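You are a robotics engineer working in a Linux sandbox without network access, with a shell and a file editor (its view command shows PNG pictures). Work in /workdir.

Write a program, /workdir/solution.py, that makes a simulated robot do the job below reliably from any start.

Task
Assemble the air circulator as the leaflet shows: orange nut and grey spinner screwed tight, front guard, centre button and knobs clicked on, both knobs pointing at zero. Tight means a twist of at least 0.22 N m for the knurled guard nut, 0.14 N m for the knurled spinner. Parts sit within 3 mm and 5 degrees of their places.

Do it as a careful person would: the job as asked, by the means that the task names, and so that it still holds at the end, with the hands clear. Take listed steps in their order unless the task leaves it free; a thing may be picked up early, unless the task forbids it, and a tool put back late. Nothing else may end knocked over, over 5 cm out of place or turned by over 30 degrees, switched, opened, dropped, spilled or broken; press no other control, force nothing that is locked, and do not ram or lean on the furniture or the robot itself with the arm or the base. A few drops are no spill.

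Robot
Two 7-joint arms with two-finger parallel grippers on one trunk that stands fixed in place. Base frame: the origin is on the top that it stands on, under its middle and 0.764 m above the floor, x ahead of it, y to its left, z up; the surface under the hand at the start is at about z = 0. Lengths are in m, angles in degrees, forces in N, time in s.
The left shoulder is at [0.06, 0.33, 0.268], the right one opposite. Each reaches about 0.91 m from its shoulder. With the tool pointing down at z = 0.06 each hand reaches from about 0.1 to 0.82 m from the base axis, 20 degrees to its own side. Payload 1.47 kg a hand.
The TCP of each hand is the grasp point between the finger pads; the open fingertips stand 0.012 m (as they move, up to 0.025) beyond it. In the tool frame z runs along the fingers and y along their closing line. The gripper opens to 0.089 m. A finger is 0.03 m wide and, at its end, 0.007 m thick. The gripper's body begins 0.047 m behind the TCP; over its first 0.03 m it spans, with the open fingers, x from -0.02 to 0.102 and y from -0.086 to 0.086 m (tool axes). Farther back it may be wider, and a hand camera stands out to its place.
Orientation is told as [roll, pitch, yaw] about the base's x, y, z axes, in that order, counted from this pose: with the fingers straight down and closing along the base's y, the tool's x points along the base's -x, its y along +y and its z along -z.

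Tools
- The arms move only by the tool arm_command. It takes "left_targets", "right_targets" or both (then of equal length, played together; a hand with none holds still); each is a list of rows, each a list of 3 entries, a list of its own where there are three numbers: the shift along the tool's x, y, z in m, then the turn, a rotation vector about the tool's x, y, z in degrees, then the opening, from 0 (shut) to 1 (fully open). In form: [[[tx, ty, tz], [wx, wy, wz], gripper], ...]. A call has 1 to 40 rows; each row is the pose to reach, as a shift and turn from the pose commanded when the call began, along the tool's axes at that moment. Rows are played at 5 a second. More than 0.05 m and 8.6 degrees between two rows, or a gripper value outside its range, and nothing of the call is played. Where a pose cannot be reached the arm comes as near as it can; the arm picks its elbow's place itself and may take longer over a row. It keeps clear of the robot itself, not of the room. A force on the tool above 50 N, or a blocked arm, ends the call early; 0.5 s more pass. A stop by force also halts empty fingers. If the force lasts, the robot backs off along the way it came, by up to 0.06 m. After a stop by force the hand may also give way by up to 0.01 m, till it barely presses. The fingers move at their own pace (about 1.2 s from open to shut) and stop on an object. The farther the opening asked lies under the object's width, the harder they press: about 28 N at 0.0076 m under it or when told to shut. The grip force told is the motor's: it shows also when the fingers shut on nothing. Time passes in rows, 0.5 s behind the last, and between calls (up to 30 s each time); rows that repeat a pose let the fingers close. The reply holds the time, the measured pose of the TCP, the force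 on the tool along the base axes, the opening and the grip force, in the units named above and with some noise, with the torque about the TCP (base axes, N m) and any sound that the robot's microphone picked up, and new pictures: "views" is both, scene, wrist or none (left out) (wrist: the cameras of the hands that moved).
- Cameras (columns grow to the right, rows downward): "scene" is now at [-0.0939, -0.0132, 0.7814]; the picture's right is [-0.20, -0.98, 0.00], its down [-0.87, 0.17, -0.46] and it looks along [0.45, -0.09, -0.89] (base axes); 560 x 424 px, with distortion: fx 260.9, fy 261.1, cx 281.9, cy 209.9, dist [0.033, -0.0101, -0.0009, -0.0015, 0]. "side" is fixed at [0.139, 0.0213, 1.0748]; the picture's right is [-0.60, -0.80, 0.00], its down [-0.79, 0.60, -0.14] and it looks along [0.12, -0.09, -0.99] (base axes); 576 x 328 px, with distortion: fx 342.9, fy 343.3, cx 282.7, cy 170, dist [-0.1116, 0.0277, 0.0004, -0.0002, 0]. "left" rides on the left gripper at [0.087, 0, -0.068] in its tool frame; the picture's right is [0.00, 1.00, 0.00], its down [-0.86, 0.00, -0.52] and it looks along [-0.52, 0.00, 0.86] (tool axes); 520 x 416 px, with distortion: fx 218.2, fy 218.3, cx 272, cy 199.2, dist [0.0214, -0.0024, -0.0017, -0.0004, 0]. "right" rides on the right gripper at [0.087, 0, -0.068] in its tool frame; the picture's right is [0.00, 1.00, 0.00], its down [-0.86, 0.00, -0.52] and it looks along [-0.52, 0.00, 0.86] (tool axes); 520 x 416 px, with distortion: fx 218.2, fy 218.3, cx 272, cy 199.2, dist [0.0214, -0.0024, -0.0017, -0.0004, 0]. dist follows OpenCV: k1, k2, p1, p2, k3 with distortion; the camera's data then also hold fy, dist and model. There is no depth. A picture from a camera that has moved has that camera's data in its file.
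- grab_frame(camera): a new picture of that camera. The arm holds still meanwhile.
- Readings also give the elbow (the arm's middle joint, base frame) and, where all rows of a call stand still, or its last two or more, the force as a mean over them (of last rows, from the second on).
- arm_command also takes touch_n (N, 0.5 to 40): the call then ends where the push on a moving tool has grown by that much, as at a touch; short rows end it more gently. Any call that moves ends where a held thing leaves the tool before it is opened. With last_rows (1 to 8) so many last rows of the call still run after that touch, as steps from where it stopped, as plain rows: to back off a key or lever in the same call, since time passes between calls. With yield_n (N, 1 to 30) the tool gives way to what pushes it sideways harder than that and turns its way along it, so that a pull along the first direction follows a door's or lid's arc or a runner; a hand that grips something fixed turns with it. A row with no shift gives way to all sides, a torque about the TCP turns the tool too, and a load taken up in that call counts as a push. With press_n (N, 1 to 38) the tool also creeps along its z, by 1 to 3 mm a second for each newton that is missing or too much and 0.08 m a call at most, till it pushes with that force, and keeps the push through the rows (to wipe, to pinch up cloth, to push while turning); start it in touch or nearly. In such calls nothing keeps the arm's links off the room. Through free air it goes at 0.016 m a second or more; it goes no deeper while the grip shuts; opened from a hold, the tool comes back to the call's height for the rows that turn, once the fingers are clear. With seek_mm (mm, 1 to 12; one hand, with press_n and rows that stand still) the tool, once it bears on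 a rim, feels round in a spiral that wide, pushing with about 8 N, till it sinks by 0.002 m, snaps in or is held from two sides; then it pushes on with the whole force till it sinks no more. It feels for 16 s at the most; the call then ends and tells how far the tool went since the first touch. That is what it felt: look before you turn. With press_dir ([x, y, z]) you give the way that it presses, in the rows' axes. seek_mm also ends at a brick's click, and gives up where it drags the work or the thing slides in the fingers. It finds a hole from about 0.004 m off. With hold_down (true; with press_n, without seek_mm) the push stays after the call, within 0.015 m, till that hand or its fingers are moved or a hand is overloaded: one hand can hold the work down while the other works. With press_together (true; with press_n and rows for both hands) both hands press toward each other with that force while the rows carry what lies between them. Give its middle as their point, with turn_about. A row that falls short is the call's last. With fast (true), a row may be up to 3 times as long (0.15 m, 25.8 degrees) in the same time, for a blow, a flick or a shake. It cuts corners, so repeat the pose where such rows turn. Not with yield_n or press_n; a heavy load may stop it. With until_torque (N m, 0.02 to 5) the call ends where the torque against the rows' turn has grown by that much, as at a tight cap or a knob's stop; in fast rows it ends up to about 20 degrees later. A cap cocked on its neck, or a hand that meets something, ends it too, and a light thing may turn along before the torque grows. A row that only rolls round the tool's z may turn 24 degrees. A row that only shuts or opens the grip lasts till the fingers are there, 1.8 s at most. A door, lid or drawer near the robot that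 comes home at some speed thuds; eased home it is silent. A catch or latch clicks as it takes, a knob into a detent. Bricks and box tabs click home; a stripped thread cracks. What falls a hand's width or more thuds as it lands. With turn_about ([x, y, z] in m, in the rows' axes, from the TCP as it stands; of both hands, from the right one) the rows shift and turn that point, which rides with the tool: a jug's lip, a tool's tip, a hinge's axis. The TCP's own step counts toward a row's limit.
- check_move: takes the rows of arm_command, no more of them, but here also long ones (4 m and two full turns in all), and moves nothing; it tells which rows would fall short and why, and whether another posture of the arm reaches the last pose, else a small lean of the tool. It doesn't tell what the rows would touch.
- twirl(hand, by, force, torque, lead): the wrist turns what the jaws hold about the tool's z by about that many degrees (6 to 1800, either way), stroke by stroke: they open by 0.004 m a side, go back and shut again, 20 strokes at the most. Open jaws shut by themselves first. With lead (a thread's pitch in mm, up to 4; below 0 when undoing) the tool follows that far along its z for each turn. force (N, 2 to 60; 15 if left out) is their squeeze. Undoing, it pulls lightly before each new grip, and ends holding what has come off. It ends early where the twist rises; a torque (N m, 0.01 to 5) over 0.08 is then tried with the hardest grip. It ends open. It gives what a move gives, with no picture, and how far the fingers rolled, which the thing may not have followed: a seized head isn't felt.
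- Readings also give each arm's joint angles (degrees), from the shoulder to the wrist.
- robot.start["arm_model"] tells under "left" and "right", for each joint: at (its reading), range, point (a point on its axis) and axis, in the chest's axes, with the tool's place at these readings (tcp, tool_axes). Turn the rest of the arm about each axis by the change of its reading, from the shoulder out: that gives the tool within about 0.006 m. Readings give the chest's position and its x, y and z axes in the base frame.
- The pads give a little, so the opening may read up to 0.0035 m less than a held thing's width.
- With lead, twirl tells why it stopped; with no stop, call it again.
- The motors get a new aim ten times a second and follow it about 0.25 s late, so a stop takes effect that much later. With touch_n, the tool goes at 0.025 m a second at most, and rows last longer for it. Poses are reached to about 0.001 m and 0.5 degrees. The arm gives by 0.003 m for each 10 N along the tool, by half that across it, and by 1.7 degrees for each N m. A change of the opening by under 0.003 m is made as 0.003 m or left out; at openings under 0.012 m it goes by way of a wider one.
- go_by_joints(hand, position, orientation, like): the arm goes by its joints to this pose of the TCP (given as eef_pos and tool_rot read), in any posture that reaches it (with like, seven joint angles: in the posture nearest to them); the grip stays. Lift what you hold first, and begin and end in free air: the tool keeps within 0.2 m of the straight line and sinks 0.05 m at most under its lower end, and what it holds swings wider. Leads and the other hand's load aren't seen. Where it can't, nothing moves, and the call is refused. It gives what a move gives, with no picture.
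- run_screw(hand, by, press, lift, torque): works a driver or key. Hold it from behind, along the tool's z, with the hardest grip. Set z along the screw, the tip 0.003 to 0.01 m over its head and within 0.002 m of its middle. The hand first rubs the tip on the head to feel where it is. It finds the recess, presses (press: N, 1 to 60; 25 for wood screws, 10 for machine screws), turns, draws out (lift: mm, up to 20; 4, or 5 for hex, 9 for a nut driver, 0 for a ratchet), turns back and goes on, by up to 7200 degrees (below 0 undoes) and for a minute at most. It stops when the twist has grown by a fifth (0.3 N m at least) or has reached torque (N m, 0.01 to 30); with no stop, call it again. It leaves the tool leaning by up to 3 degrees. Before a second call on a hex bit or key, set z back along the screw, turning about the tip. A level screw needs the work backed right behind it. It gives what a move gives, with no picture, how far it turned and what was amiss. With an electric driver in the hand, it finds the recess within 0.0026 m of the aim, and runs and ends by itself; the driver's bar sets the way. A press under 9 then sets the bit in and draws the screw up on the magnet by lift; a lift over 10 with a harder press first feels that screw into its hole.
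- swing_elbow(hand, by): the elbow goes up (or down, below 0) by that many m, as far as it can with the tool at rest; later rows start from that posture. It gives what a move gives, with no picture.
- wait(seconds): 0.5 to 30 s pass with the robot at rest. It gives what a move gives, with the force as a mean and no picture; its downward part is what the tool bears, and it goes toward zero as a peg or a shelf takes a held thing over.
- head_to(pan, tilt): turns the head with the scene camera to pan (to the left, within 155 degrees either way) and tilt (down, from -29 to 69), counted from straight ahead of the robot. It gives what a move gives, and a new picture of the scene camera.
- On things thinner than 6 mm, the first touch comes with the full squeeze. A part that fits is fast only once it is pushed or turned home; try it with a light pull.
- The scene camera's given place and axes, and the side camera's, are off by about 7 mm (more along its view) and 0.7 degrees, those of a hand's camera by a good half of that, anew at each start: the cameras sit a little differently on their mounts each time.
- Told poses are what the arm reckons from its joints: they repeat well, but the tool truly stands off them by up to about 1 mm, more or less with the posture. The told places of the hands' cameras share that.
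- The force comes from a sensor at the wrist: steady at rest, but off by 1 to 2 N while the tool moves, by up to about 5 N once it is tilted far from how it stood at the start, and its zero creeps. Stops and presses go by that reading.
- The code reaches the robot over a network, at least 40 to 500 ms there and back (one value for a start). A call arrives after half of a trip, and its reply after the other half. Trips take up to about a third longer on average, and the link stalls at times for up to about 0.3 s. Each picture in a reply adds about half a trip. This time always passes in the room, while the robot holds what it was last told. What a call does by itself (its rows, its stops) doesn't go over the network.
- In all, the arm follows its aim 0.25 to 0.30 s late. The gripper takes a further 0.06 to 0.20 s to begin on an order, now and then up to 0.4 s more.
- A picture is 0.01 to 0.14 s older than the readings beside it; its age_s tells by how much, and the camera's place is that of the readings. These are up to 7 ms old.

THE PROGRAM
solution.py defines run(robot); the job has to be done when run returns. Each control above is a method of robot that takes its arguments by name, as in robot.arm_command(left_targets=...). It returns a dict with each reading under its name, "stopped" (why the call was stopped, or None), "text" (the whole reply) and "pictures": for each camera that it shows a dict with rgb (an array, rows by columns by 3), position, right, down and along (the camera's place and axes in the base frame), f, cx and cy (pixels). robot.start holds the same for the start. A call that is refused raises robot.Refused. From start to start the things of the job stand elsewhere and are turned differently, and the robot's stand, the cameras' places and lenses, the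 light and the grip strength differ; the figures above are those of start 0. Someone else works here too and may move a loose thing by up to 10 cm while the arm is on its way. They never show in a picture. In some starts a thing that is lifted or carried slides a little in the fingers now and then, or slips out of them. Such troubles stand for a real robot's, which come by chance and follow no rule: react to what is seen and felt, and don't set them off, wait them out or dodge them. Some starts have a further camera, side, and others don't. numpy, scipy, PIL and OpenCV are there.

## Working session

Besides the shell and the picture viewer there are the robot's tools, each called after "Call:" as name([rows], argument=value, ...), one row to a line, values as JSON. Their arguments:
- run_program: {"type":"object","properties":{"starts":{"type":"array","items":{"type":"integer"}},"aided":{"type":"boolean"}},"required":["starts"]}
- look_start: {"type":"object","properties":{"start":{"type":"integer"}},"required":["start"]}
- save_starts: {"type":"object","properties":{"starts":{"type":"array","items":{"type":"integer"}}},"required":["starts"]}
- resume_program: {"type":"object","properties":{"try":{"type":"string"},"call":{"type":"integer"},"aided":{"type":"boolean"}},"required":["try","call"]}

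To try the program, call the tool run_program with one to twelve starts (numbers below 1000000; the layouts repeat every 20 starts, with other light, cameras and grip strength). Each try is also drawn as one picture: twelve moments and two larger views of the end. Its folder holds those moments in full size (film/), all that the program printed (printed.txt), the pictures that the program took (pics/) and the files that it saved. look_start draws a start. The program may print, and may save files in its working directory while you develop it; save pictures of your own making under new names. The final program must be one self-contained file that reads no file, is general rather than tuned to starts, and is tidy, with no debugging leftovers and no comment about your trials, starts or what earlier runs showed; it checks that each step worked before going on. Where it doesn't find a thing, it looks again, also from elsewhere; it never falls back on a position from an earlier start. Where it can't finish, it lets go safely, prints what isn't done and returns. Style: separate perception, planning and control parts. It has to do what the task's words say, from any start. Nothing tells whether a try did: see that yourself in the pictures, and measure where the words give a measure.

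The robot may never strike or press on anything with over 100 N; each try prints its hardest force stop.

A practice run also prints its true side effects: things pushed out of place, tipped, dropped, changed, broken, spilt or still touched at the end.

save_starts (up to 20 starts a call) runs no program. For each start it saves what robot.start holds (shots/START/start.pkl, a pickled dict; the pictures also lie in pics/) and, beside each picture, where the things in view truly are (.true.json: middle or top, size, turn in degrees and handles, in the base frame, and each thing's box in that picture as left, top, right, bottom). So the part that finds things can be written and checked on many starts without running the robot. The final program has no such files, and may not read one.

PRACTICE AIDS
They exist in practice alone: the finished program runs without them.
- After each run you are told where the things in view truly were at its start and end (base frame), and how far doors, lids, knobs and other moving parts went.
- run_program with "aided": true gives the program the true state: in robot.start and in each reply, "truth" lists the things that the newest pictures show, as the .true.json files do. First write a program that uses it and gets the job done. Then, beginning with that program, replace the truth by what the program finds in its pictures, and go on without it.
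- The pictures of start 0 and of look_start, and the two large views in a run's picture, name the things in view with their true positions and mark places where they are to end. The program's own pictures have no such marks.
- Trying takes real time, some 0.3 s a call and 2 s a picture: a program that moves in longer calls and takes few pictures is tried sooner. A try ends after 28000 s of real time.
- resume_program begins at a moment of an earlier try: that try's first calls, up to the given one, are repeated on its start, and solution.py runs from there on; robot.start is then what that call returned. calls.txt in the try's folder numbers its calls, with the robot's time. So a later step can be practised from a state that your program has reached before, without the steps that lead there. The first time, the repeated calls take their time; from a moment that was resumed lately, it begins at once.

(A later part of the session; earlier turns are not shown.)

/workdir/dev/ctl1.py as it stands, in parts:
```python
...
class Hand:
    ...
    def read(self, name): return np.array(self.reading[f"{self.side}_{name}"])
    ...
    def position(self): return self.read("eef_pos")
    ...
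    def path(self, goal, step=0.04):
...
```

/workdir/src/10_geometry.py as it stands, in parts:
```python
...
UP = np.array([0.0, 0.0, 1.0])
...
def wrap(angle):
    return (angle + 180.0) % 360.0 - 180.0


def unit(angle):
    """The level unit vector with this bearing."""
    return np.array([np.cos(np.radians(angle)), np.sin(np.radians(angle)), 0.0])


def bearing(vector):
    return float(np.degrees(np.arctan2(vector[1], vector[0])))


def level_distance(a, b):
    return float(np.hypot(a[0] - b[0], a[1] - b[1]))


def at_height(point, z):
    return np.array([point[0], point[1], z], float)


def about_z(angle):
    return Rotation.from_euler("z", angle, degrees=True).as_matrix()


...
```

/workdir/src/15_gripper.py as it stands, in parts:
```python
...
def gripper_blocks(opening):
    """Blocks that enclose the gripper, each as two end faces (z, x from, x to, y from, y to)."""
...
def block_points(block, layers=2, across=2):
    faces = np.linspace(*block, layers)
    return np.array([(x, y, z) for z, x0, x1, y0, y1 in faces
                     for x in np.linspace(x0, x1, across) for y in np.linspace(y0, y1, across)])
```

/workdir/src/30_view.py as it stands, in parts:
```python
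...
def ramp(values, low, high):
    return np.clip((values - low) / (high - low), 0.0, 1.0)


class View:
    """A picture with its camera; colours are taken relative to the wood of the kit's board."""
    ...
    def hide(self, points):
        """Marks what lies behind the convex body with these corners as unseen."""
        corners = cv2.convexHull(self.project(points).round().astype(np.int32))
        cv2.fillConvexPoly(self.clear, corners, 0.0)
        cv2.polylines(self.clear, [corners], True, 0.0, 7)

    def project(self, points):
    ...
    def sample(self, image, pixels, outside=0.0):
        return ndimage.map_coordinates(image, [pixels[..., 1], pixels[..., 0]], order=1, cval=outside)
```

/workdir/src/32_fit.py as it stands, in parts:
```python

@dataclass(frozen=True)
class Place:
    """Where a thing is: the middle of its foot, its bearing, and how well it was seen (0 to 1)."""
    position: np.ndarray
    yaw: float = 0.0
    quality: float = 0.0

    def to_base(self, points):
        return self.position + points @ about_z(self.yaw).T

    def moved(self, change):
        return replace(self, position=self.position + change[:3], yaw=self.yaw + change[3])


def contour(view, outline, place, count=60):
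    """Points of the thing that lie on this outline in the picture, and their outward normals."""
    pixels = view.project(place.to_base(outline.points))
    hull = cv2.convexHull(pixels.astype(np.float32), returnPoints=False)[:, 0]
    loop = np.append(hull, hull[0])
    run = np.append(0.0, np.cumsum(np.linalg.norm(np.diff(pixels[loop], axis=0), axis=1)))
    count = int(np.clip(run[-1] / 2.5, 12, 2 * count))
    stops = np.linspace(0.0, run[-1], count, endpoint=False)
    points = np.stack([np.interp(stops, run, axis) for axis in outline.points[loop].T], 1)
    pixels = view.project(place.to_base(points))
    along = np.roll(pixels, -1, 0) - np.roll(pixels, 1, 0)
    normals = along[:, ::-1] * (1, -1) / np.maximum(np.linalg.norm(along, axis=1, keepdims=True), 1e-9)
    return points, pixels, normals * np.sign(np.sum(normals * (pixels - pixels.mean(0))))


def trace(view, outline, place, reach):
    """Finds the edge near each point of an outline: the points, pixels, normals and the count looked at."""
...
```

View /workdir/v/a.png

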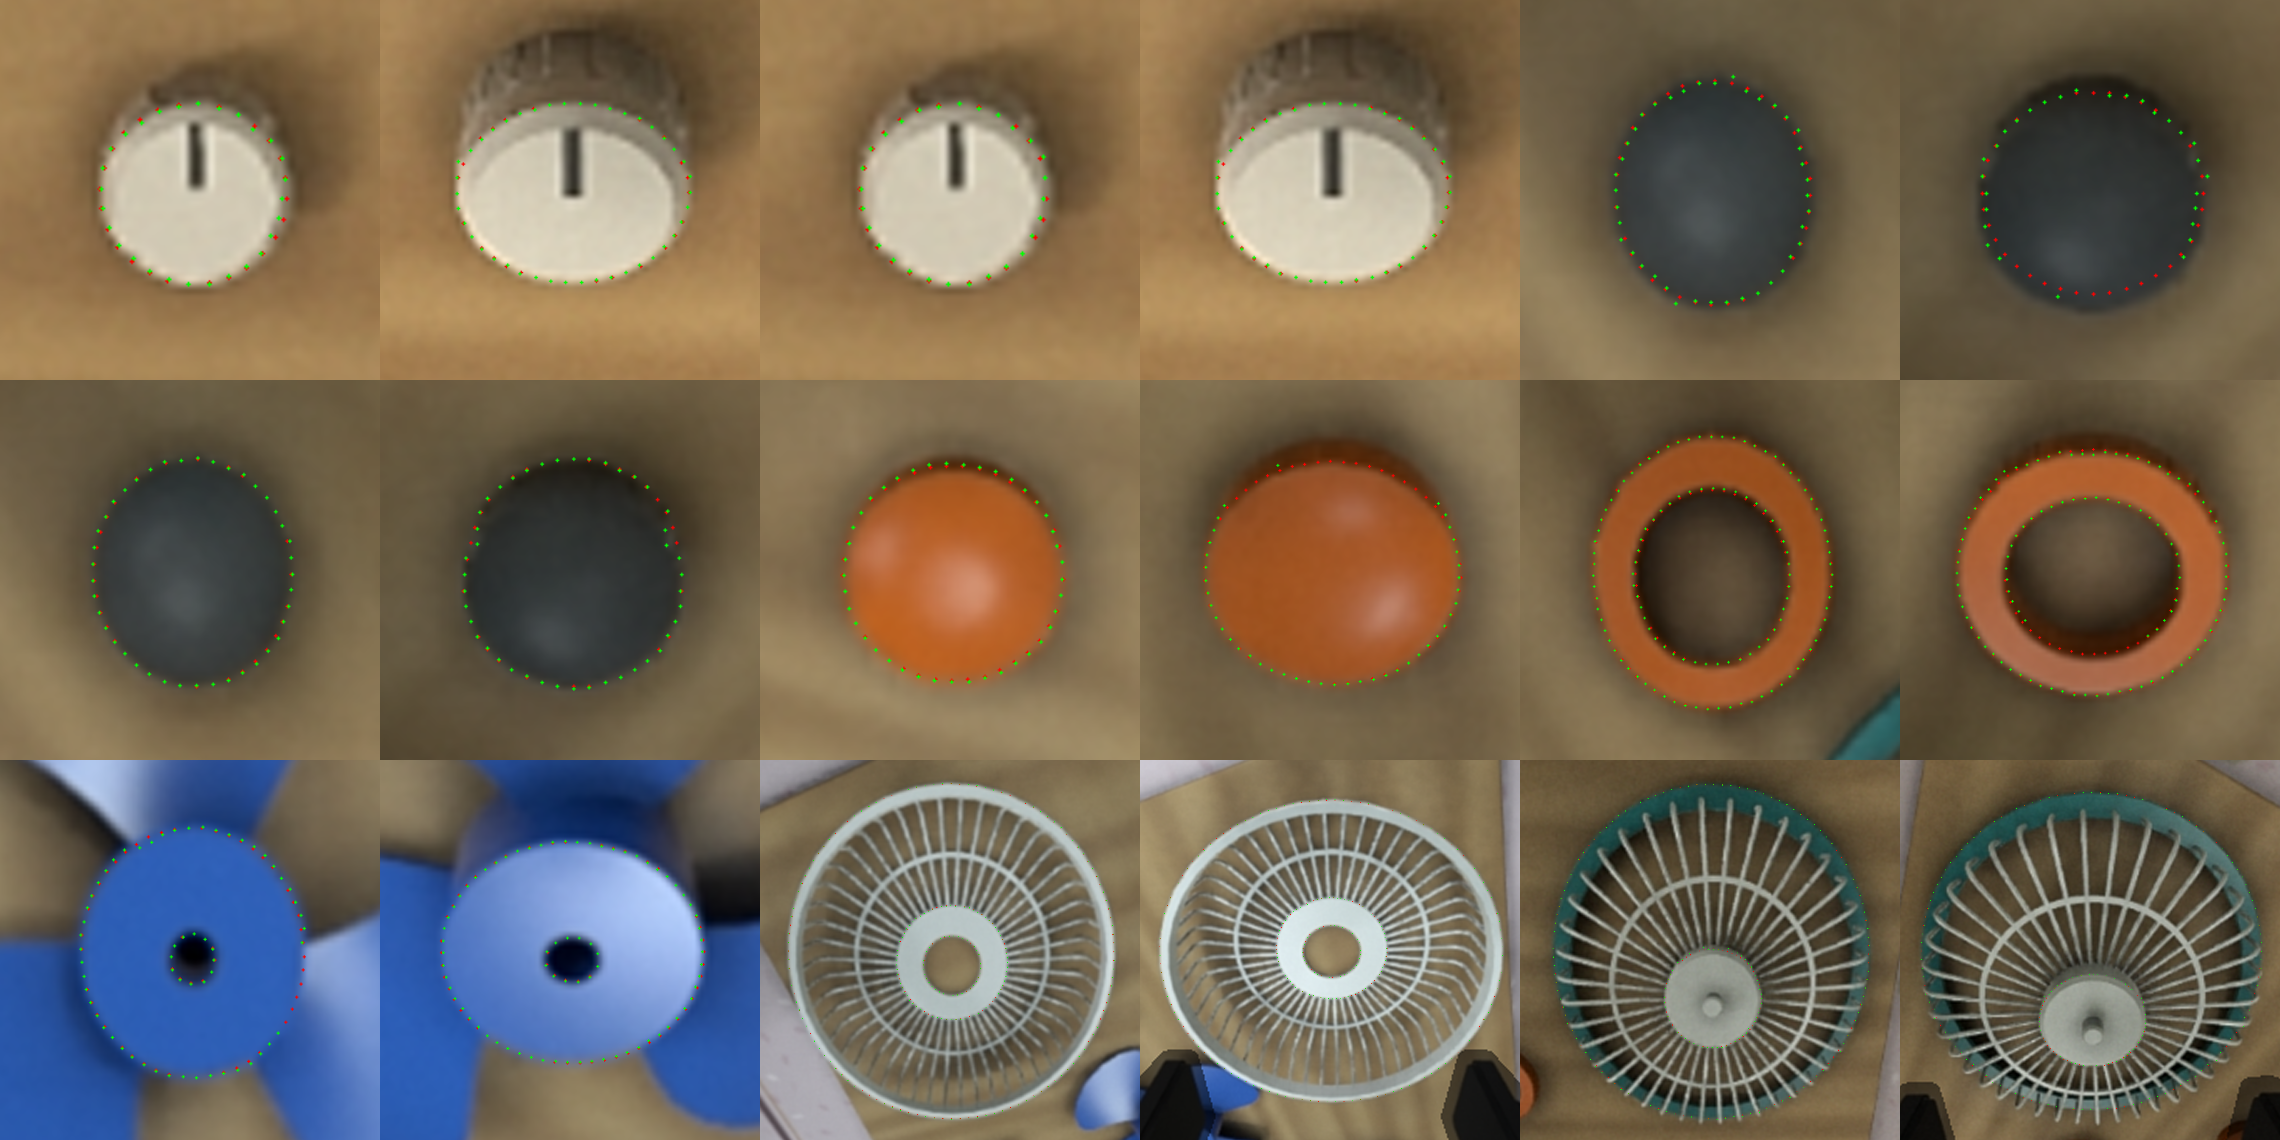

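```bash
cd /workdir && cat > src/20_kit.py <<'E'


# ---------------------------------------------------------------------------------------------
# The kit. Each part's frame has its origin at the middle of its foot; the stand's lies under the
# shaft, with x pointing from the knobs to the motor, which is the way to the dials' zero.
# ---------------------------------------------------------------------------------------------

@dataclass(frozen=True)
class Outline:
    """A convex edge of a part; the channel is higher inside it (sense 1) or outside (sense -1)."""
    points: np.ndarray
    channel: str
    contrast: float
    sense: float = 1.0

    def shifted(self, shift):
        return replace(self, points=self.points + shift)


@dataclass(frozen=True)
class Band:
    """A ring round a part's axis, and the shares of a colour there that count as none and as all."""
    colour: str
    z: float
    radii: tuple
    shares: tuple = (0.3, 1.0)


@dataclass(frozen=True)
class Part:
    name: str
    radius: float
    height: float
    bands: tuple
    outlines: tuple
    width: float = 0.0       # between the fingers
    opening: float = 0.0     # of the fingers as they come down
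    tips: float = 0.0        # height of the fingertips over the foot in the grip
    rim_grip: float = 0.0    # from the axis to the grip, if it is taken by its wall
    seat: float = 0.0        # height of the foot over the stand's foot once it is home
    first_touch: float = 0.0  # that height where it first can meet the stand


def rings(*profile):
    return np.array([r * unit(angle) + z * UP for r, z in profile for angle in range(0, 360, 5)])


def plate(back, front, side, corner, heights):
    centres = [(front - corner, side - corner), (back + corner, side - corner),
               (back + corner, corner - side), (front - corner, corner - side)]
    return np.array([at_height(centre, z) + corner * unit(90 * quarter + angle) for z in heights
                     for quarter, centre in enumerate(centres) for angle in range(0, 91, 10)])


BOARD_TOP = 0.009
STAND_BACK, STAND_FRONT, STAND_SIDE, STAND_DECK = -0.1312, 0.055, 0.064, 0.028
PINS = (np.array([-0.1071, 0.0311, 0.0]), np.array([-0.1071, -0.0311, 0.0]))

STAND = Part(
    "stand", 0.06, 0.146,
    (Band("white", 0.107, (0.006, 0.014), (0.2, 0.9)), Band("teal", 0.09, (0.026, 0.036), (0.4, 1.0))),
    (Outline(plate(STAND_BACK, STAND_FRONT, STAND_SIDE, 0.023, (0.0238, 0.0128)), "cool", 0.08),
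     Outline(rings((0.016, 0.1063), (0.0163, 0.090)), "red", 0.08)))
KNOB = Part(
    "knob", 0.0135, 0.017,
    (Band("white", 0.016, (0.0, 0.011)), Band("wood", 0.012, (0.020, 0.026))),
    (Outline(rings((0.0135, 0.0151), (0.012, 0.017)), "pale", 0.15),),
    width=0.0265, opening=0.050, tips=0.0025, seat=0.0285, first_touch=0.036)
REAR_GUARD = Part(
    "rear guard", 0.0835, 0.046,
    (Band("white", 0.003, (0.020, 0.031)), Band("white", 0.003, (0.0, 0.012), (0.9, 0.0)),
     Band("white", 0.046, (0.078, 0.084), (0.1, 0.8)), Band("wood", 0.01, (0.040, 0.070), (0.05, 0.4))),
    (Outline(rings((0.0175, 0.003)), "pale", 0.15, -1), Outline(rings((0.0337, 0.003)), "pale", 0.15),
     Outline(rings((0.0828, 0.046)), "pale", 0.15)),
    width=0.0053, opening=0.030, tips=0.035, rim_grip=0.081, seat=0.090, first_touch=0.108)
NUT = Part(
    "guard nut", 0.026, 0.012,
    (Band("orange", 0.012, (0.018, 0.025), (0.2, 1.0)), Band("orange", 0.012, (0.0, 0.010), (0.8, 0.0)),
     Band("orange", 0.012, (0.034, 0.040), (0.6, 0.0))),
    (Outline(rings((0.026, 0.012)), "warm", 0.04), Outline(rings((0.0168, 0.012)), "warm", 0.04, -1)),
    width=0.052, opening=0.072, tips=0.002, seat=0.093, first_touch=0.108)
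ROTOR = Part(
    "rotor", 0.066, 0.026,
    (Band("blue", 0.026, (0.007, 0.019), (0.2, 1.0)), Band("blue", 0.015, (0.030, 0.055), (0.2, 0.7)),
     Band("blue", 0.015, (0.070, 0.082), (0.4, 0.0))),
    (Outline(rings((0.004, 0.026)), "pale", 0.15, -1), Outline(rings((0.0197, 0.026)), "pale", 0.08)),
    width=0.040, opening=0.060, tips=0.020, seat=0.109, first_touch=0.146)
SPINNER = Part(
    "spinner", 0.015, 0.020,
    (Band("dark", 0.015, (0.0, 0.011)), Band("wood", 0.010, (0.022, 0.028))),
    (Outline(rings((0.015, 0.001), (0.0151, 0.012), (0.011, 0.0172), (0.005, 0.0195)), "red", 0.04, -1),),
    width=0.0297, opening=0.055, tips=0.0055, seat=0.135, first_touch=0.146)
FRONT_GUARD = Part(
    "front guard", 0.0885, 0.048,
    (Band("white", 0.048, (0.0, 0.021)), Band("teal", 0.008, (0.080, 0.088), (0.05, 0.7)),
     Band("teal", 0.03, (0.030, 0.060), (0.6, 0.0))),
    (Outline(rings((0.0239, 0.0475)), "pale", 0.1), Outline(rings((0.0877, 0.001), (0.0877, 0.011)), "warm", 0.04, -1)),
    width=0.048, opening=0.064, tips=0.038, seat=0.129, first_touch=0.137)
BUTTON = Part(
    "centre button", 0.019, 0.015,
    (Band("orange", 0.011, (0.0, 0.015)), Band("orange", 0.011, (0.026, 0.032), (0.5, 0.0))),
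    (Outline(rings((0.0191, 0.0098), (0.011, 0.0135)), "warm", 0.04),),
    width=0.0375, opening=0.060, tips=0.0025, seat=0.178, first_touch=0.187)
E
cat > src/31_search.py <<'E'


@dataclass(frozen=True)
class Place:
    """Where a thing is: the middle of its foot, its bearing, and how well it was seen (0 to 1)."""
    position: np.ndarray
    yaw: float = 0.0
    quality: float = 0.0

    def to_base(self, points):
        return self.position + points @ about_z(self.yaw).T

    def to_local(self, points):
        return (points - self.position) @ about_z(self.yaw)

    def moved(self, change):
        return replace(self, position=self.position + change[:3], yaw=self.yaw + change[3])


@dataclass(frozen=True)
class Area:
    """A level rectangle."""
    place: Place
    half: np.ndarray

    def grown(self, margin):
        return replace(self, half=self.half + margin)

    def grid(self, cell):
        x, y = (np.arange(-half, half + cell / 2, cell) for half in self.half)
        return self.place.to_base(np.stack(np.meshgrid(x, y, [0.0], indexing="ij"), -1)[:, :, 0])

    def inset(self, points):
        """How far inside the border the points lie."""
        return np.min(self.half - np.abs(self.place.to_local(points)[..., :2]), -1)


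def around(point, half):
    return Area(Place(np.asarray(point, float)), np.array([half, half]))


def find_board(views):
    """The kit's board, as the largest patch of its wood on the table; its x points away from the robot."""
    cell = 0.004
    grid = Area(Place(np.array([0.42, 0.0, BOARD_TOP])), np.array([0.40, 0.85])).grid(cell)
    wood = np.max([view.sample(view.map("wood") * view.clear, view.project(grid)) for view in views], 0)
    patches, count = ndimage.label(ndimage.binary_opening(wood > 0.5, iterations=2))
    if count == 0:
        return None
    largest = patches == np.argmax(np.bincount(patches[patches > 0]))
    middle, size, yaw = cv2.minAreaRect(grid[largest][:, :2].astype(np.float32))
    if size[0] > size[1]:
        size, yaw = size[::-1], yaw + 90.0
    if min(size) < 0.2:
        return None
    return Area(Place(at_height(middle, BOARD_TOP), wrap(2 * yaw) / 2), np.array(size) / 2)


def likeness(view, bands, grid, cell):
    """How well the colours round each point of the grid match a part standing there (0 to 1)."""
    score = np.ones(grid.shape[:2])
    for band in bands:
        pixels = view.project(grid + band.z * UP)
        ticks = np.arange(-int(band.radii[1] / cell) - 1, int(band.radii[1] / cell) + 2) * cell
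        radius = np.hypot(*np.meshgrid(ticks, ticks))
        ring = ramp(band.radii[1] - radius, -cell / 2, cell / 2) * ramp(radius - band.radii[0], -cell, 0.0)
        ring = (ring / ring.sum()).astype(np.float32)
        seen, colour = (cv2.filter2D(view.sample(image, pixels), -1, ring, borderType=cv2.BORDER_CONSTANT)
                        for image in (view.clear, view.map(band.colour) * view.clear))
        score *= ramp(colour / np.maximum(seen, 0.1), *band.shares) * ramp(seen, 0.3, 0.7)
    return score ** (1.0 / len(bands))


def search(views, part, area, count=1, least=0.5):
    """The best places, at most count, for this part in an area."""
    cell = 0.002
    grid = area.grown(max(band.radii[1] for band in part.bands)).grid(cell)
    score = np.max([likeness(view, part.bands, grid, cell) for view in views], 0) * (area.inset(grid) >= 0)
    places = []
    while len(places) < count and score.max() >= least:
        peak = np.unravel_index(score.argmax(), score.shape)
        near = np.linalg.norm(grid - grid[peak], axis=2) < 1.8 * part.radius
        top = near & (score > 0.97 * score[peak])
        places.append(Place(grid[top].mean(0), 0.0, float(score[peak])))
        score[near] = 0.0
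    return places


def stand_bearing(views, position):
    """The stand's yaw: the one that lays its foot on teal."""
    deck = np.array([(x, y, STAND_DECK) for x in np.linspace(STAND_BACK + 0.008, -0.05, 8)
                     for y in np.linspace(0.008 - STAND_SIDE, STAND_SIDE - 0.008, 10)])
    yaws = np.arange(-180.0, 180.0, 1.5)
    points = np.array([Place(position, yaw).to_base(deck) for yaw in yaws])
    score = sum(view.sample(view.map("teal"), view.project(points)).mean(1) for view in views)
    return float(yaws[ndimage.gaussian_filter1d(score, 3.0, mode="wrap").argmax()])


def pointer_bearing(view, position):
    """The bearing of the dark line on a knob's top, or None where none shows."""
    angles = np.arange(0.0, 360.0, 2.0)
    rays = np.array([unit(angle) for angle in angles])
    top = position + KNOB.height * UP
    points = top + np.linspace(0.004, 0.0095, 10)[:, None, None] * rays
    light = view.sample(view.map("light"), view.project(points))
    darkness = ndimage.gaussian_filter1d(1.0 - light / np.median(light), 2.0, axis=1, mode="wrap")
    if darkness.mean(0).max() < 0.15:
        return None
    near = np.abs(wrap(angles - angles[darkness.mean(0).argmax()])) < 30.0
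    weights = np.clip(darkness - 0.3 * darkness.max(1, keepdims=True), 0.0, None) * near
    return bearing(np.einsum("ra,rak->k", weights, points - top))
E
python3 - <<'E'
s=open('/workdir/src/32_fit.py').read()
a=s.index('@dataclass'); b=s.index('def contour')
open('/workdir/src/32_fit.py','w').write(s[:a]+s[b:])
E
cat > dev/lib.py <<'E'
import pickle,glob,sys,time,json,os
for _f in sorted(glob.glob('/workdir/src/*.py')): exec(compile(open(_f).read(),_f,'exec'))
sys.path.insert(0,'/workdir/dev'); from crop import grid as tile
np.set_printoptions(precision=2,suppress=True,linewidth=200)
def load(f,mount=np.zeros(6)):
    d=pickle.load(open(f,'rb')); v=View(d,mount); v.d=d
    if d.get('hand'):
        for b in gripper_blocks(d['gap']):
            if b[0][1]<0 and b[1][0]>-0.1: v.hide(d['tcp']+block_points(b)@d['axes'].T)
    return v
KEY={'stand':'motor','knob':'knob','rear guard':'rear fan','guard nut':'nut','rotor':'rotor','spinner':'spinner','front guard':'front fan','centre button':'button'}
def truths(v,part):
    out=[]
    for t in v.d['truth']:
        if KEY[part.name] in t['name']:
            y=t['yaw']+90; c=np.array(t['centre'])
            if part.name=='stand': c=c+0.038*unit(y)
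            if part.name=='rotor': c=c+about_z(y)@[0.0031,0.0037,0]
            out.append(Place(at_height(c,t['foot_top_z'][0]),y))
    return sorted(out,key=lambda p:np.linalg.norm(p.position-v.d['tcp']))
def show(v,outs,place,scale=3,pad=12,size=380):
    im=cv2.resize(np.ascontiguousarray((v.picture['rgb']*(0.5+0.5*v.clear[...,None])).astype(np.uint8)[:,:,::-1]),None,fx=scale,fy=scale,interpolation=cv2.INTER_CUBIC); allp=[]
    for o in outs:
        _,px,_=contour(v,o,place); allp.append(px); e=trace(v,o,place,1.5)
        for u in (px+.5)*scale-.5: cv2.circle(im,tuple(np.round(u).astype(int)),2,(0,0,255),-1)
        for u in (e[1]+.5)*scale-.5: cv2.circle(im,tuple(np.round(u).astype(int)),2,(0,255,0),-1)
    a=np.vstack(allp); c=(a.max(0)+a.min(0))/2*scale; h=((a.max(0)-a.min(0)).max()/2+pad)*scale
    s=size/(2*h); return cv2.warpAffine(im,np.array([[s,0,size/2-s*c[0]],[0,s,size/2-s*c[1]]]),(size,size))
ALL=(STAND,KNOB,REAR_GUARD,NUT,ROTOR,SPINNER,FRONT_GUARD,BUTTON)
E
cat > dev/t_search.py <<'E'
exec(open('dev/lib.py').read())
import collections
R=collections.defaultdict(list)
for s in sorted(glob.glob('data/*')):
    sc=load(f'{s}/scene.pkl'); hs=[load(f'{s}/stand_{h}_{k}.pkl') for h in('left','right') for k in (0,5)]
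    b=find_board([sc]); b2=find_board([sc]+hs); print(s,b.place.position[:2],b.place.yaw.__round__(1),b.half,'|',b2.place.position[:2]*1e3,round(b2.place.yaw,1),b2.half*1e3)
    for tag,vs in (('scene',[sc]),('hand',hs)):
      for part in ALL:
        T=[t for v in vs for t in truths(v,part)]
        F=search(vs,part,b2.grown(0.03),4,0.05)
        good=[f for f in F if T and min(level_distance(f.position,t.position) for t in T)<0.022]; bad=[f for f in F if not any(f is g for g in good)]
        for f in good: R[tag,part.name,'g'].append((f.quality,1e3*min(level_distance(f.position,t.position) for t in T)))
        R[tag,part.name,'b'].append(max([f.quality for f in bad],default=0))
        if part is STAND: R[tag,'yaw'].append(wrap(stand_bearing(vs,F[0].position)-T[0].yaw))
for tag in('scene','hand'):
    print(tag,np.array(R[tag,'yaw']))
    for part in ALL:
        g=np.array(R[tag,part.name,'g']); print('  ',part.name.ljust(14),len(g),'score',np.sort(g[:,0])[[0,1,len(g)//2]],'err',np.sort(g[:,1])[[len(g)//2,-1]],'false',np.sort(R[tag,part.name,'b'])[-2:])
E
time python3 dev/t_search.py
```

```text
data/20 [ 0.31 -0.07] 1.0 [0.17 0.34] | [ 300. -108.] 0.0 [184. 382.]
data/23 [0.36 0.04] -1.6 [0.17 0.38] | [346.8   36.33] -1.4 [180.76 386.87]
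data/26 [ 0.35 -0.05] 0.0 [0.17 0.37] | [348. -62.] 0.0 [176. 388.]
data/28 [ 0.35 -0.05] 0.0 [0.17 0.35] | [348. -80.] 0.0 [176. 382.]
data/31 [ 0.3  -0.09] 0.0 [0.17 0.31] | [ 302. -162.] 0.0 [174. 380.]
data/36 [ 0.3  -0.16] 0.0 [0.17 0.31] | [ 294. -226.] 0.0 [174. 380.]
data/38 [0.29 0.04] -1.1 [0.17 0.36] | [292.  64.] 0.0 [176. 382.]
data/42 [0.28 0.03] 0.0 [0.16 0.34] | [296.  70.] 0.0 [176. 384.]
data/50 [ 0.34 -0.11] 0.0 [0.17 0.31] | [ 336.65 -172.89] 0.6 [173.37 384.66]
scene [ 3.  -2.   0.   0.  -1.5  0.  -4.   0.  -1. ]
   stand          8 score [0.74 0.81 0.85] err [10.41 17.95] false [0.37 0.88]
   knob           15 score [0.55 0.77 0.98] err [10.89 21.17] false [0.62 0.63]
   rear guard     6 score [0.76 0.77 0.83] err [13.95 17.84] false [0.75 0.78]
   guard nut      9 score [0.79 0.8  0.88] err [11.31 18.97] false [0.43 0.44]
   rotor          9 score [0.94 0.94 0.95] err [ 7.1  21.93] false [0.61 0.72]
   spinner        9 score [0.98 0.98 0.99] err [ 9.34 15.95] false [0.44 0.45]
   front guard    9 score [0.47 0.7  0.78] err [11.3  19.41] false [0.74 0.76]
   centre button  8 score [0.97 0.98 0.99] err [12.   15.21] false [0.55 0.55]
hand [ 1.5 -0.5  1.5  1.5  0.   0.   0.5  3.  -1. ]
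   stand          9 score [0.98 0.98 1.  ] err [4.   8.18] false [0.26 0.26]
   knob           18 score [0.9  0.92 0.97] err [4.01 7.42] false [0.64 0.65]
   rear guard     9 score [0.76 0.81 0.86] err [2.58 9.49] false [0.84 0.84]
   guard nut      9 score [1. 1. 1.] err [2.05 4.79] false [0.43 0.48]
   rotor          9 score [0.94 0.95 0.95] err [5.96 8.97] false [0.74 0.81]
   spinner        10 score [0.49 1.   1.  ] err [ 3.06 21.1 ] false [0.62 0.64]
   front guard    9 score [0.84 0.85 0.88] err [3.22 7.83] false [0.74 0.74]
   centre button  9 score [0.99 0.99 1.  ] err [4.53 6.89] false [0.6 0.6]
real	0m29.651s
user	0m29.122s
sys	0m0.416s
```

```bash
cd /workdir && cat > dev/t_false.py <<'E'
exec(open('dev/lib.py').read())
for s in sorted(glob.glob('data/*'))[:9:2]:
    sc=load(f'{s}/scene.pkl'); hs=[load(f'{s}/stand_{h}_{k}.pkl') for h in('left','right') for k in (0,5)]
    b=find_board([sc]+hs); vs=hs+[sc]; out=[]
    for part in ALL:
        T=[t for v in vs for t in truths(v,part)]
        F=search(vs,part,b.grown(0.03),4,0.05)
        for f in F:
            d=min(level_distance(f.position,t.position) for t in T)
            if d<0.022: out.append(f'{part.name[:5]} {f.quality:.2f}')
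            elif f.quality>0.5: out.append(f'[{f.quality:.2f} @{np.round(b.place.to_local(f.position)[:2]*1e3).astype(int)}]')
    print(s,' '.join(out))
E
python3 dev/t_false.py
```

```text
data/20 stand 1.00 knob 0.99 knob 0.97 [0.65 @[-19 340]] [0.63 @[ -60 -366]] rear  0.81 [0.78 @[-211  -86]] [0.77 @[-209  224]] [0.74 @[-209   68]] guard 1.00 rotor 0.96 [0.70 @[139 410]] spinn 1.00 [0.52 @[ -66 -125]] front 0.86 [0.70 @[-178   -1]] [0.66 @[152 -21]] [0.52 @[173 340]] centr 1.00 [0.59 @[ -69 -211]] [0.58 @[  12 -147]] [0.57 @[  -1 -104]]
data/26 stand 1.00 knob 0.98 knob 0.98 knob 0.73 [0.58 @[-171  260]] rear  0.86 [0.84 @[-205  227]] [0.79 @[-205  -87]] [0.77 @[-205   69]] guard 1.00 rotor 0.96 [0.81 @[140 417]] spinn 1.00 front 0.98 [0.69 @[-173   -4]] [0.64 @[ 168 -154]] [0.59 @[150   3]] centr 1.00 [0.60 @[  27 -169]] [0.57 @[  11 -127]]
data/31 stand 0.99 knob 1.00 knob 0.98 [0.62 @[ -89 -375]] [0.59 @[133 351]] rear  0.94 [0.71 @[-159  367]] [0.67 @[-204   67]] [0.67 @[-178 -312]] guard 1.00 rotor 0.95 [0.60 @[139 407]] spinn 1.00 front 0.88 [0.72 @[-179   -2]] [0.65 @[164 -24]] [0.52 @[164 339]] centr 1.00 [0.57 @[  18 -142]] [0.55 @[  -3 -104]] [0.52 @[  34 -117]]
data/38 stand 1.00 knob 0.99 knob 0.94 [0.64 @[ -56 -358]] [0.63 @[-15 338]] rear  0.90 [0.82 @[-192   93]] [0.80 @[-188 -212]] [0.72 @[-90 321]] guard 1.00 rotor 0.95 [0.61 @[154 409]] spinn 1.00 [0.62 @[ -81 -265]] [0.51 @[-84 277]] front 0.95 [0.76 @[171 -29]] [0.68 @[158 154]] [0.51 @[174 350]] centr 1.00 [0.59 @[ 21 -95]] [0.57 @[  14 -139]] [0.54 @[ -12 -118]]
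data/50 stand 1.00 knob 0.99 knob 0.97 [0.63 @[130 342]] [0.60 @[ -79 -378]] rear  0.94 [0.83 @[-199  239]] [0.83 @[-202 -225]] [0.82 @[-203  -68]] guard 1.00 rotor 0.95 [0.61 @[166 412]] spinn 1.00 front 0.88 [0.66 @[-180    4]] [0.64 @[180  -1]] [0.52 @[182 333]] centr 1.00 [0.55 @[  10 -137]] [0.55 @[  4 -95]]
```

```bash
cd /workdir && for r in 017 018 021 022; do echo "== $r"; grep -v "^import\|^from\|^sys" runs/${r}_start5/solution.py | cut -c1-220 | head -34; done; echo; cut -c1-175 runs/018_start5/printed.txt | head -24
```

```text
== 017
def run(robot):
    L=Link(robot); l=Hand(L,'left'); r=Hand(L,'right')
    S=np.array([0.3605,0.0415])
    r.move(hold=8,press_n=8,yield_n=1); r.show('yield');  print(near(L,'spinner',S,'right'),L.true('stand','right'))
    r.move(hold=8,press_n=8,yield_n=1); r.show('yield');  print(near(L,'spinner',S,'right'),L.true('stand','right'))
    for i in range(2):
        rep=L('twirl',hand='right',by=360,force=25,lead=1.25,torque=0.2); r.sync(); r.show('twirl'); print(L.true('spinner','right'),L.true('stand','right'),L.true('rotor','right')); r.g=r['finger_gap']/0.089; r.shot(f's
        if rep['stopped'] or abs(rep['fingers rolled'])<350: break
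== 018
def run(robot):
    L=Link(robot); l=Hand(L,'left'); r=Hand(L,'right')
    S=np.array([0.3605,0.0415])
    for i in range(8):
        rep=L('twirl',hand='right',by=360,force=25,lead=1.0,torque=0.2); r.sync(); r.show('twirl'); print(L.true('spinner','right'),L.true('stand','right'),L.true('rotor','right')); r.g=r['finger_gap']/0.089
        if rep['stopped'] or abs(rep['fingers rolled'])<350: break
    r.shot('s_tight')
    # feel the twist by hand
    r.grip(0); r.show('grip')
    for k in range(4):
        r.move(R=r.R@Rot.from_rotvec([0,0,2],degrees=True).as_matrix(),hold=3); r.show('twist'); print(L.true('spinner','right'),L.true('stand','right'))
        if abs(r['moment'][2])>0.2: break
    r.grip(0.05); r.up(0.06); r.shot('s_done')
== 021
def run(robot):
    L=Link(robot); l=Hand(L,'left'); r=Hand(L,'right')
    S=np.array([0.3606,0.0414])
    for f in (12,16,20,25,30,35):
        rep=r.move(hold=8,press_n=f,yield_n=1); r.show('yield');  print(near(L,'front',S,'right'),L.true('stand','right'))
        if 'heard' in rep['text']: break
    r.move(hold=6,press_n=1,yield_n=1); r.show('ease')
    r.up(0.003,touch_n=3,step=0.001); r.show('pull'); print(near(L,'front',S,'right'),L.true('stand','right'))
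    r.grip(0.065); r.up(0.05); r.shot('f_done'); print(near(L,'front',S,'right'),L.true('stand','right'))
    pick(L,r,'button',[0.254,-0.158],150,0.0355,0.058,0,lift=0.22); r.shot('b_held')
    if r['finger_gap']<0.02: return
    r.move([*S,r.p[2]]); r.shot('b_over')
    r.move([*S,0.235],hold=1); print(near(L,'button',S,'right'))
    r.up(-0.04,touch_n=3,step=0.003); r.show('touch'); r.shot('b_touch'); print(near(L,'button',S,'right'))
    for f in (8,12,16,20,25,30):
        rep=r.move(hold=8,press_n=f,yield_n=1); r.show('yield');  print(near(L,'button',S,'right'),L.true('stand','right'))
        if 'heard' in rep['text']: break
    r.move(hold=6,press_n=1,yield_n=1); r.show('ease')
    r.grip(0.058); r.up(0.05); r.shot('b_done'); print(near(L,'button',S,'right'))
== 022
def run(robot):
    L=Link(robot); l=Hand(L,'left'); r=Hand(L,'right')
    S=np.array([0.3594,0.0405])
    r.move([*S,0.24],150,g=0,hold=6); r.show('shut')
    r.up(-0.03,touch_n=3,step=0.003); r.show('touch'); r.shot('b_touch'); print(near(L,'button',S,'right'))
    for f in (12,16,20,24,28,32,36):
        rep=r.move(hold=8,press_n=f,yield_n=1); r.show('yield');  print(near(L,'button',S,'right'),L.true('stand','right'))
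        if 'heard' in rep['text']: break
    r.up(0.05); r.shot('b_done'); print(near(L,'button',S,'right'),L.true('stand','right'))

   ! twirl ['fingers rolled: 360.0', 'strokes: 3']
twirl right t 447.2 [0.36, 0.0406, 0.1762] [-1.0, 0.4, 140.0] F [-0.5, -0.1, -0.4] M [0.01, -0.09, 0.01] gap 0.0448 0.0 q [ 32   4  19 122  -2  54  93]
[([0.36, 0.042, 0.156], -91.0, 0, [0.146, 0.166])] [([0.322, 0.045, 0.082], -95.0, 0, [0.009, 0.155])] [([0.358, 0.038, 0.131], -92.0, 0, [0.118, 0.144])]
   ! twirl ['fingers rolled: 313.0', 'strokes: 4', 'stopped: the twist at the wrist rose to the torque asked for']
twirl right t 485.5 [0.3603, 0.0409, 0.175] [0.1, 1.0, -155.9] F [-0.6, -0.1, -0.9] M [0.03, -0.11, 0.0] gap 0.0448 0.0 q [ 29   4  23 121  -3  54  29]
[([0.361, 0.041, 0.154], -88.0, 0, [0.144, 0.164])] [([0.322, 0.045, 0.082], -95.0, 0, [0.009, 0.155])] [([0.358, 0.038, 0.131], -92.0, 0, [0.118, 0.144])]
grip right t 488.2 [0.3603, 0.0409, 0.1751] [0.1, 1.0, -155.9] F [-0.6, -0.3, -0.6] M [0.05, -0.09, 0.0] gap 0.0297 27.5 q [ 29   4  23 121  -3  54  29]
twist right t 489.6 [0.3603, 0.0409, 0.1751] [0.1, 1.0, -157.5] F [-0.4, -0.2, -0.9] M [-0.01, -0.09, 0.22] gap 0.0297 28.1 q [ 29   4  23 121  -3  54  31]
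[([0.361, 0.041, 0.154], -90.0, 0, [0.144, 0.164])] [([0.322, 0.045, 0.082], -95.0, 0, [0.009, 0.155])]
```

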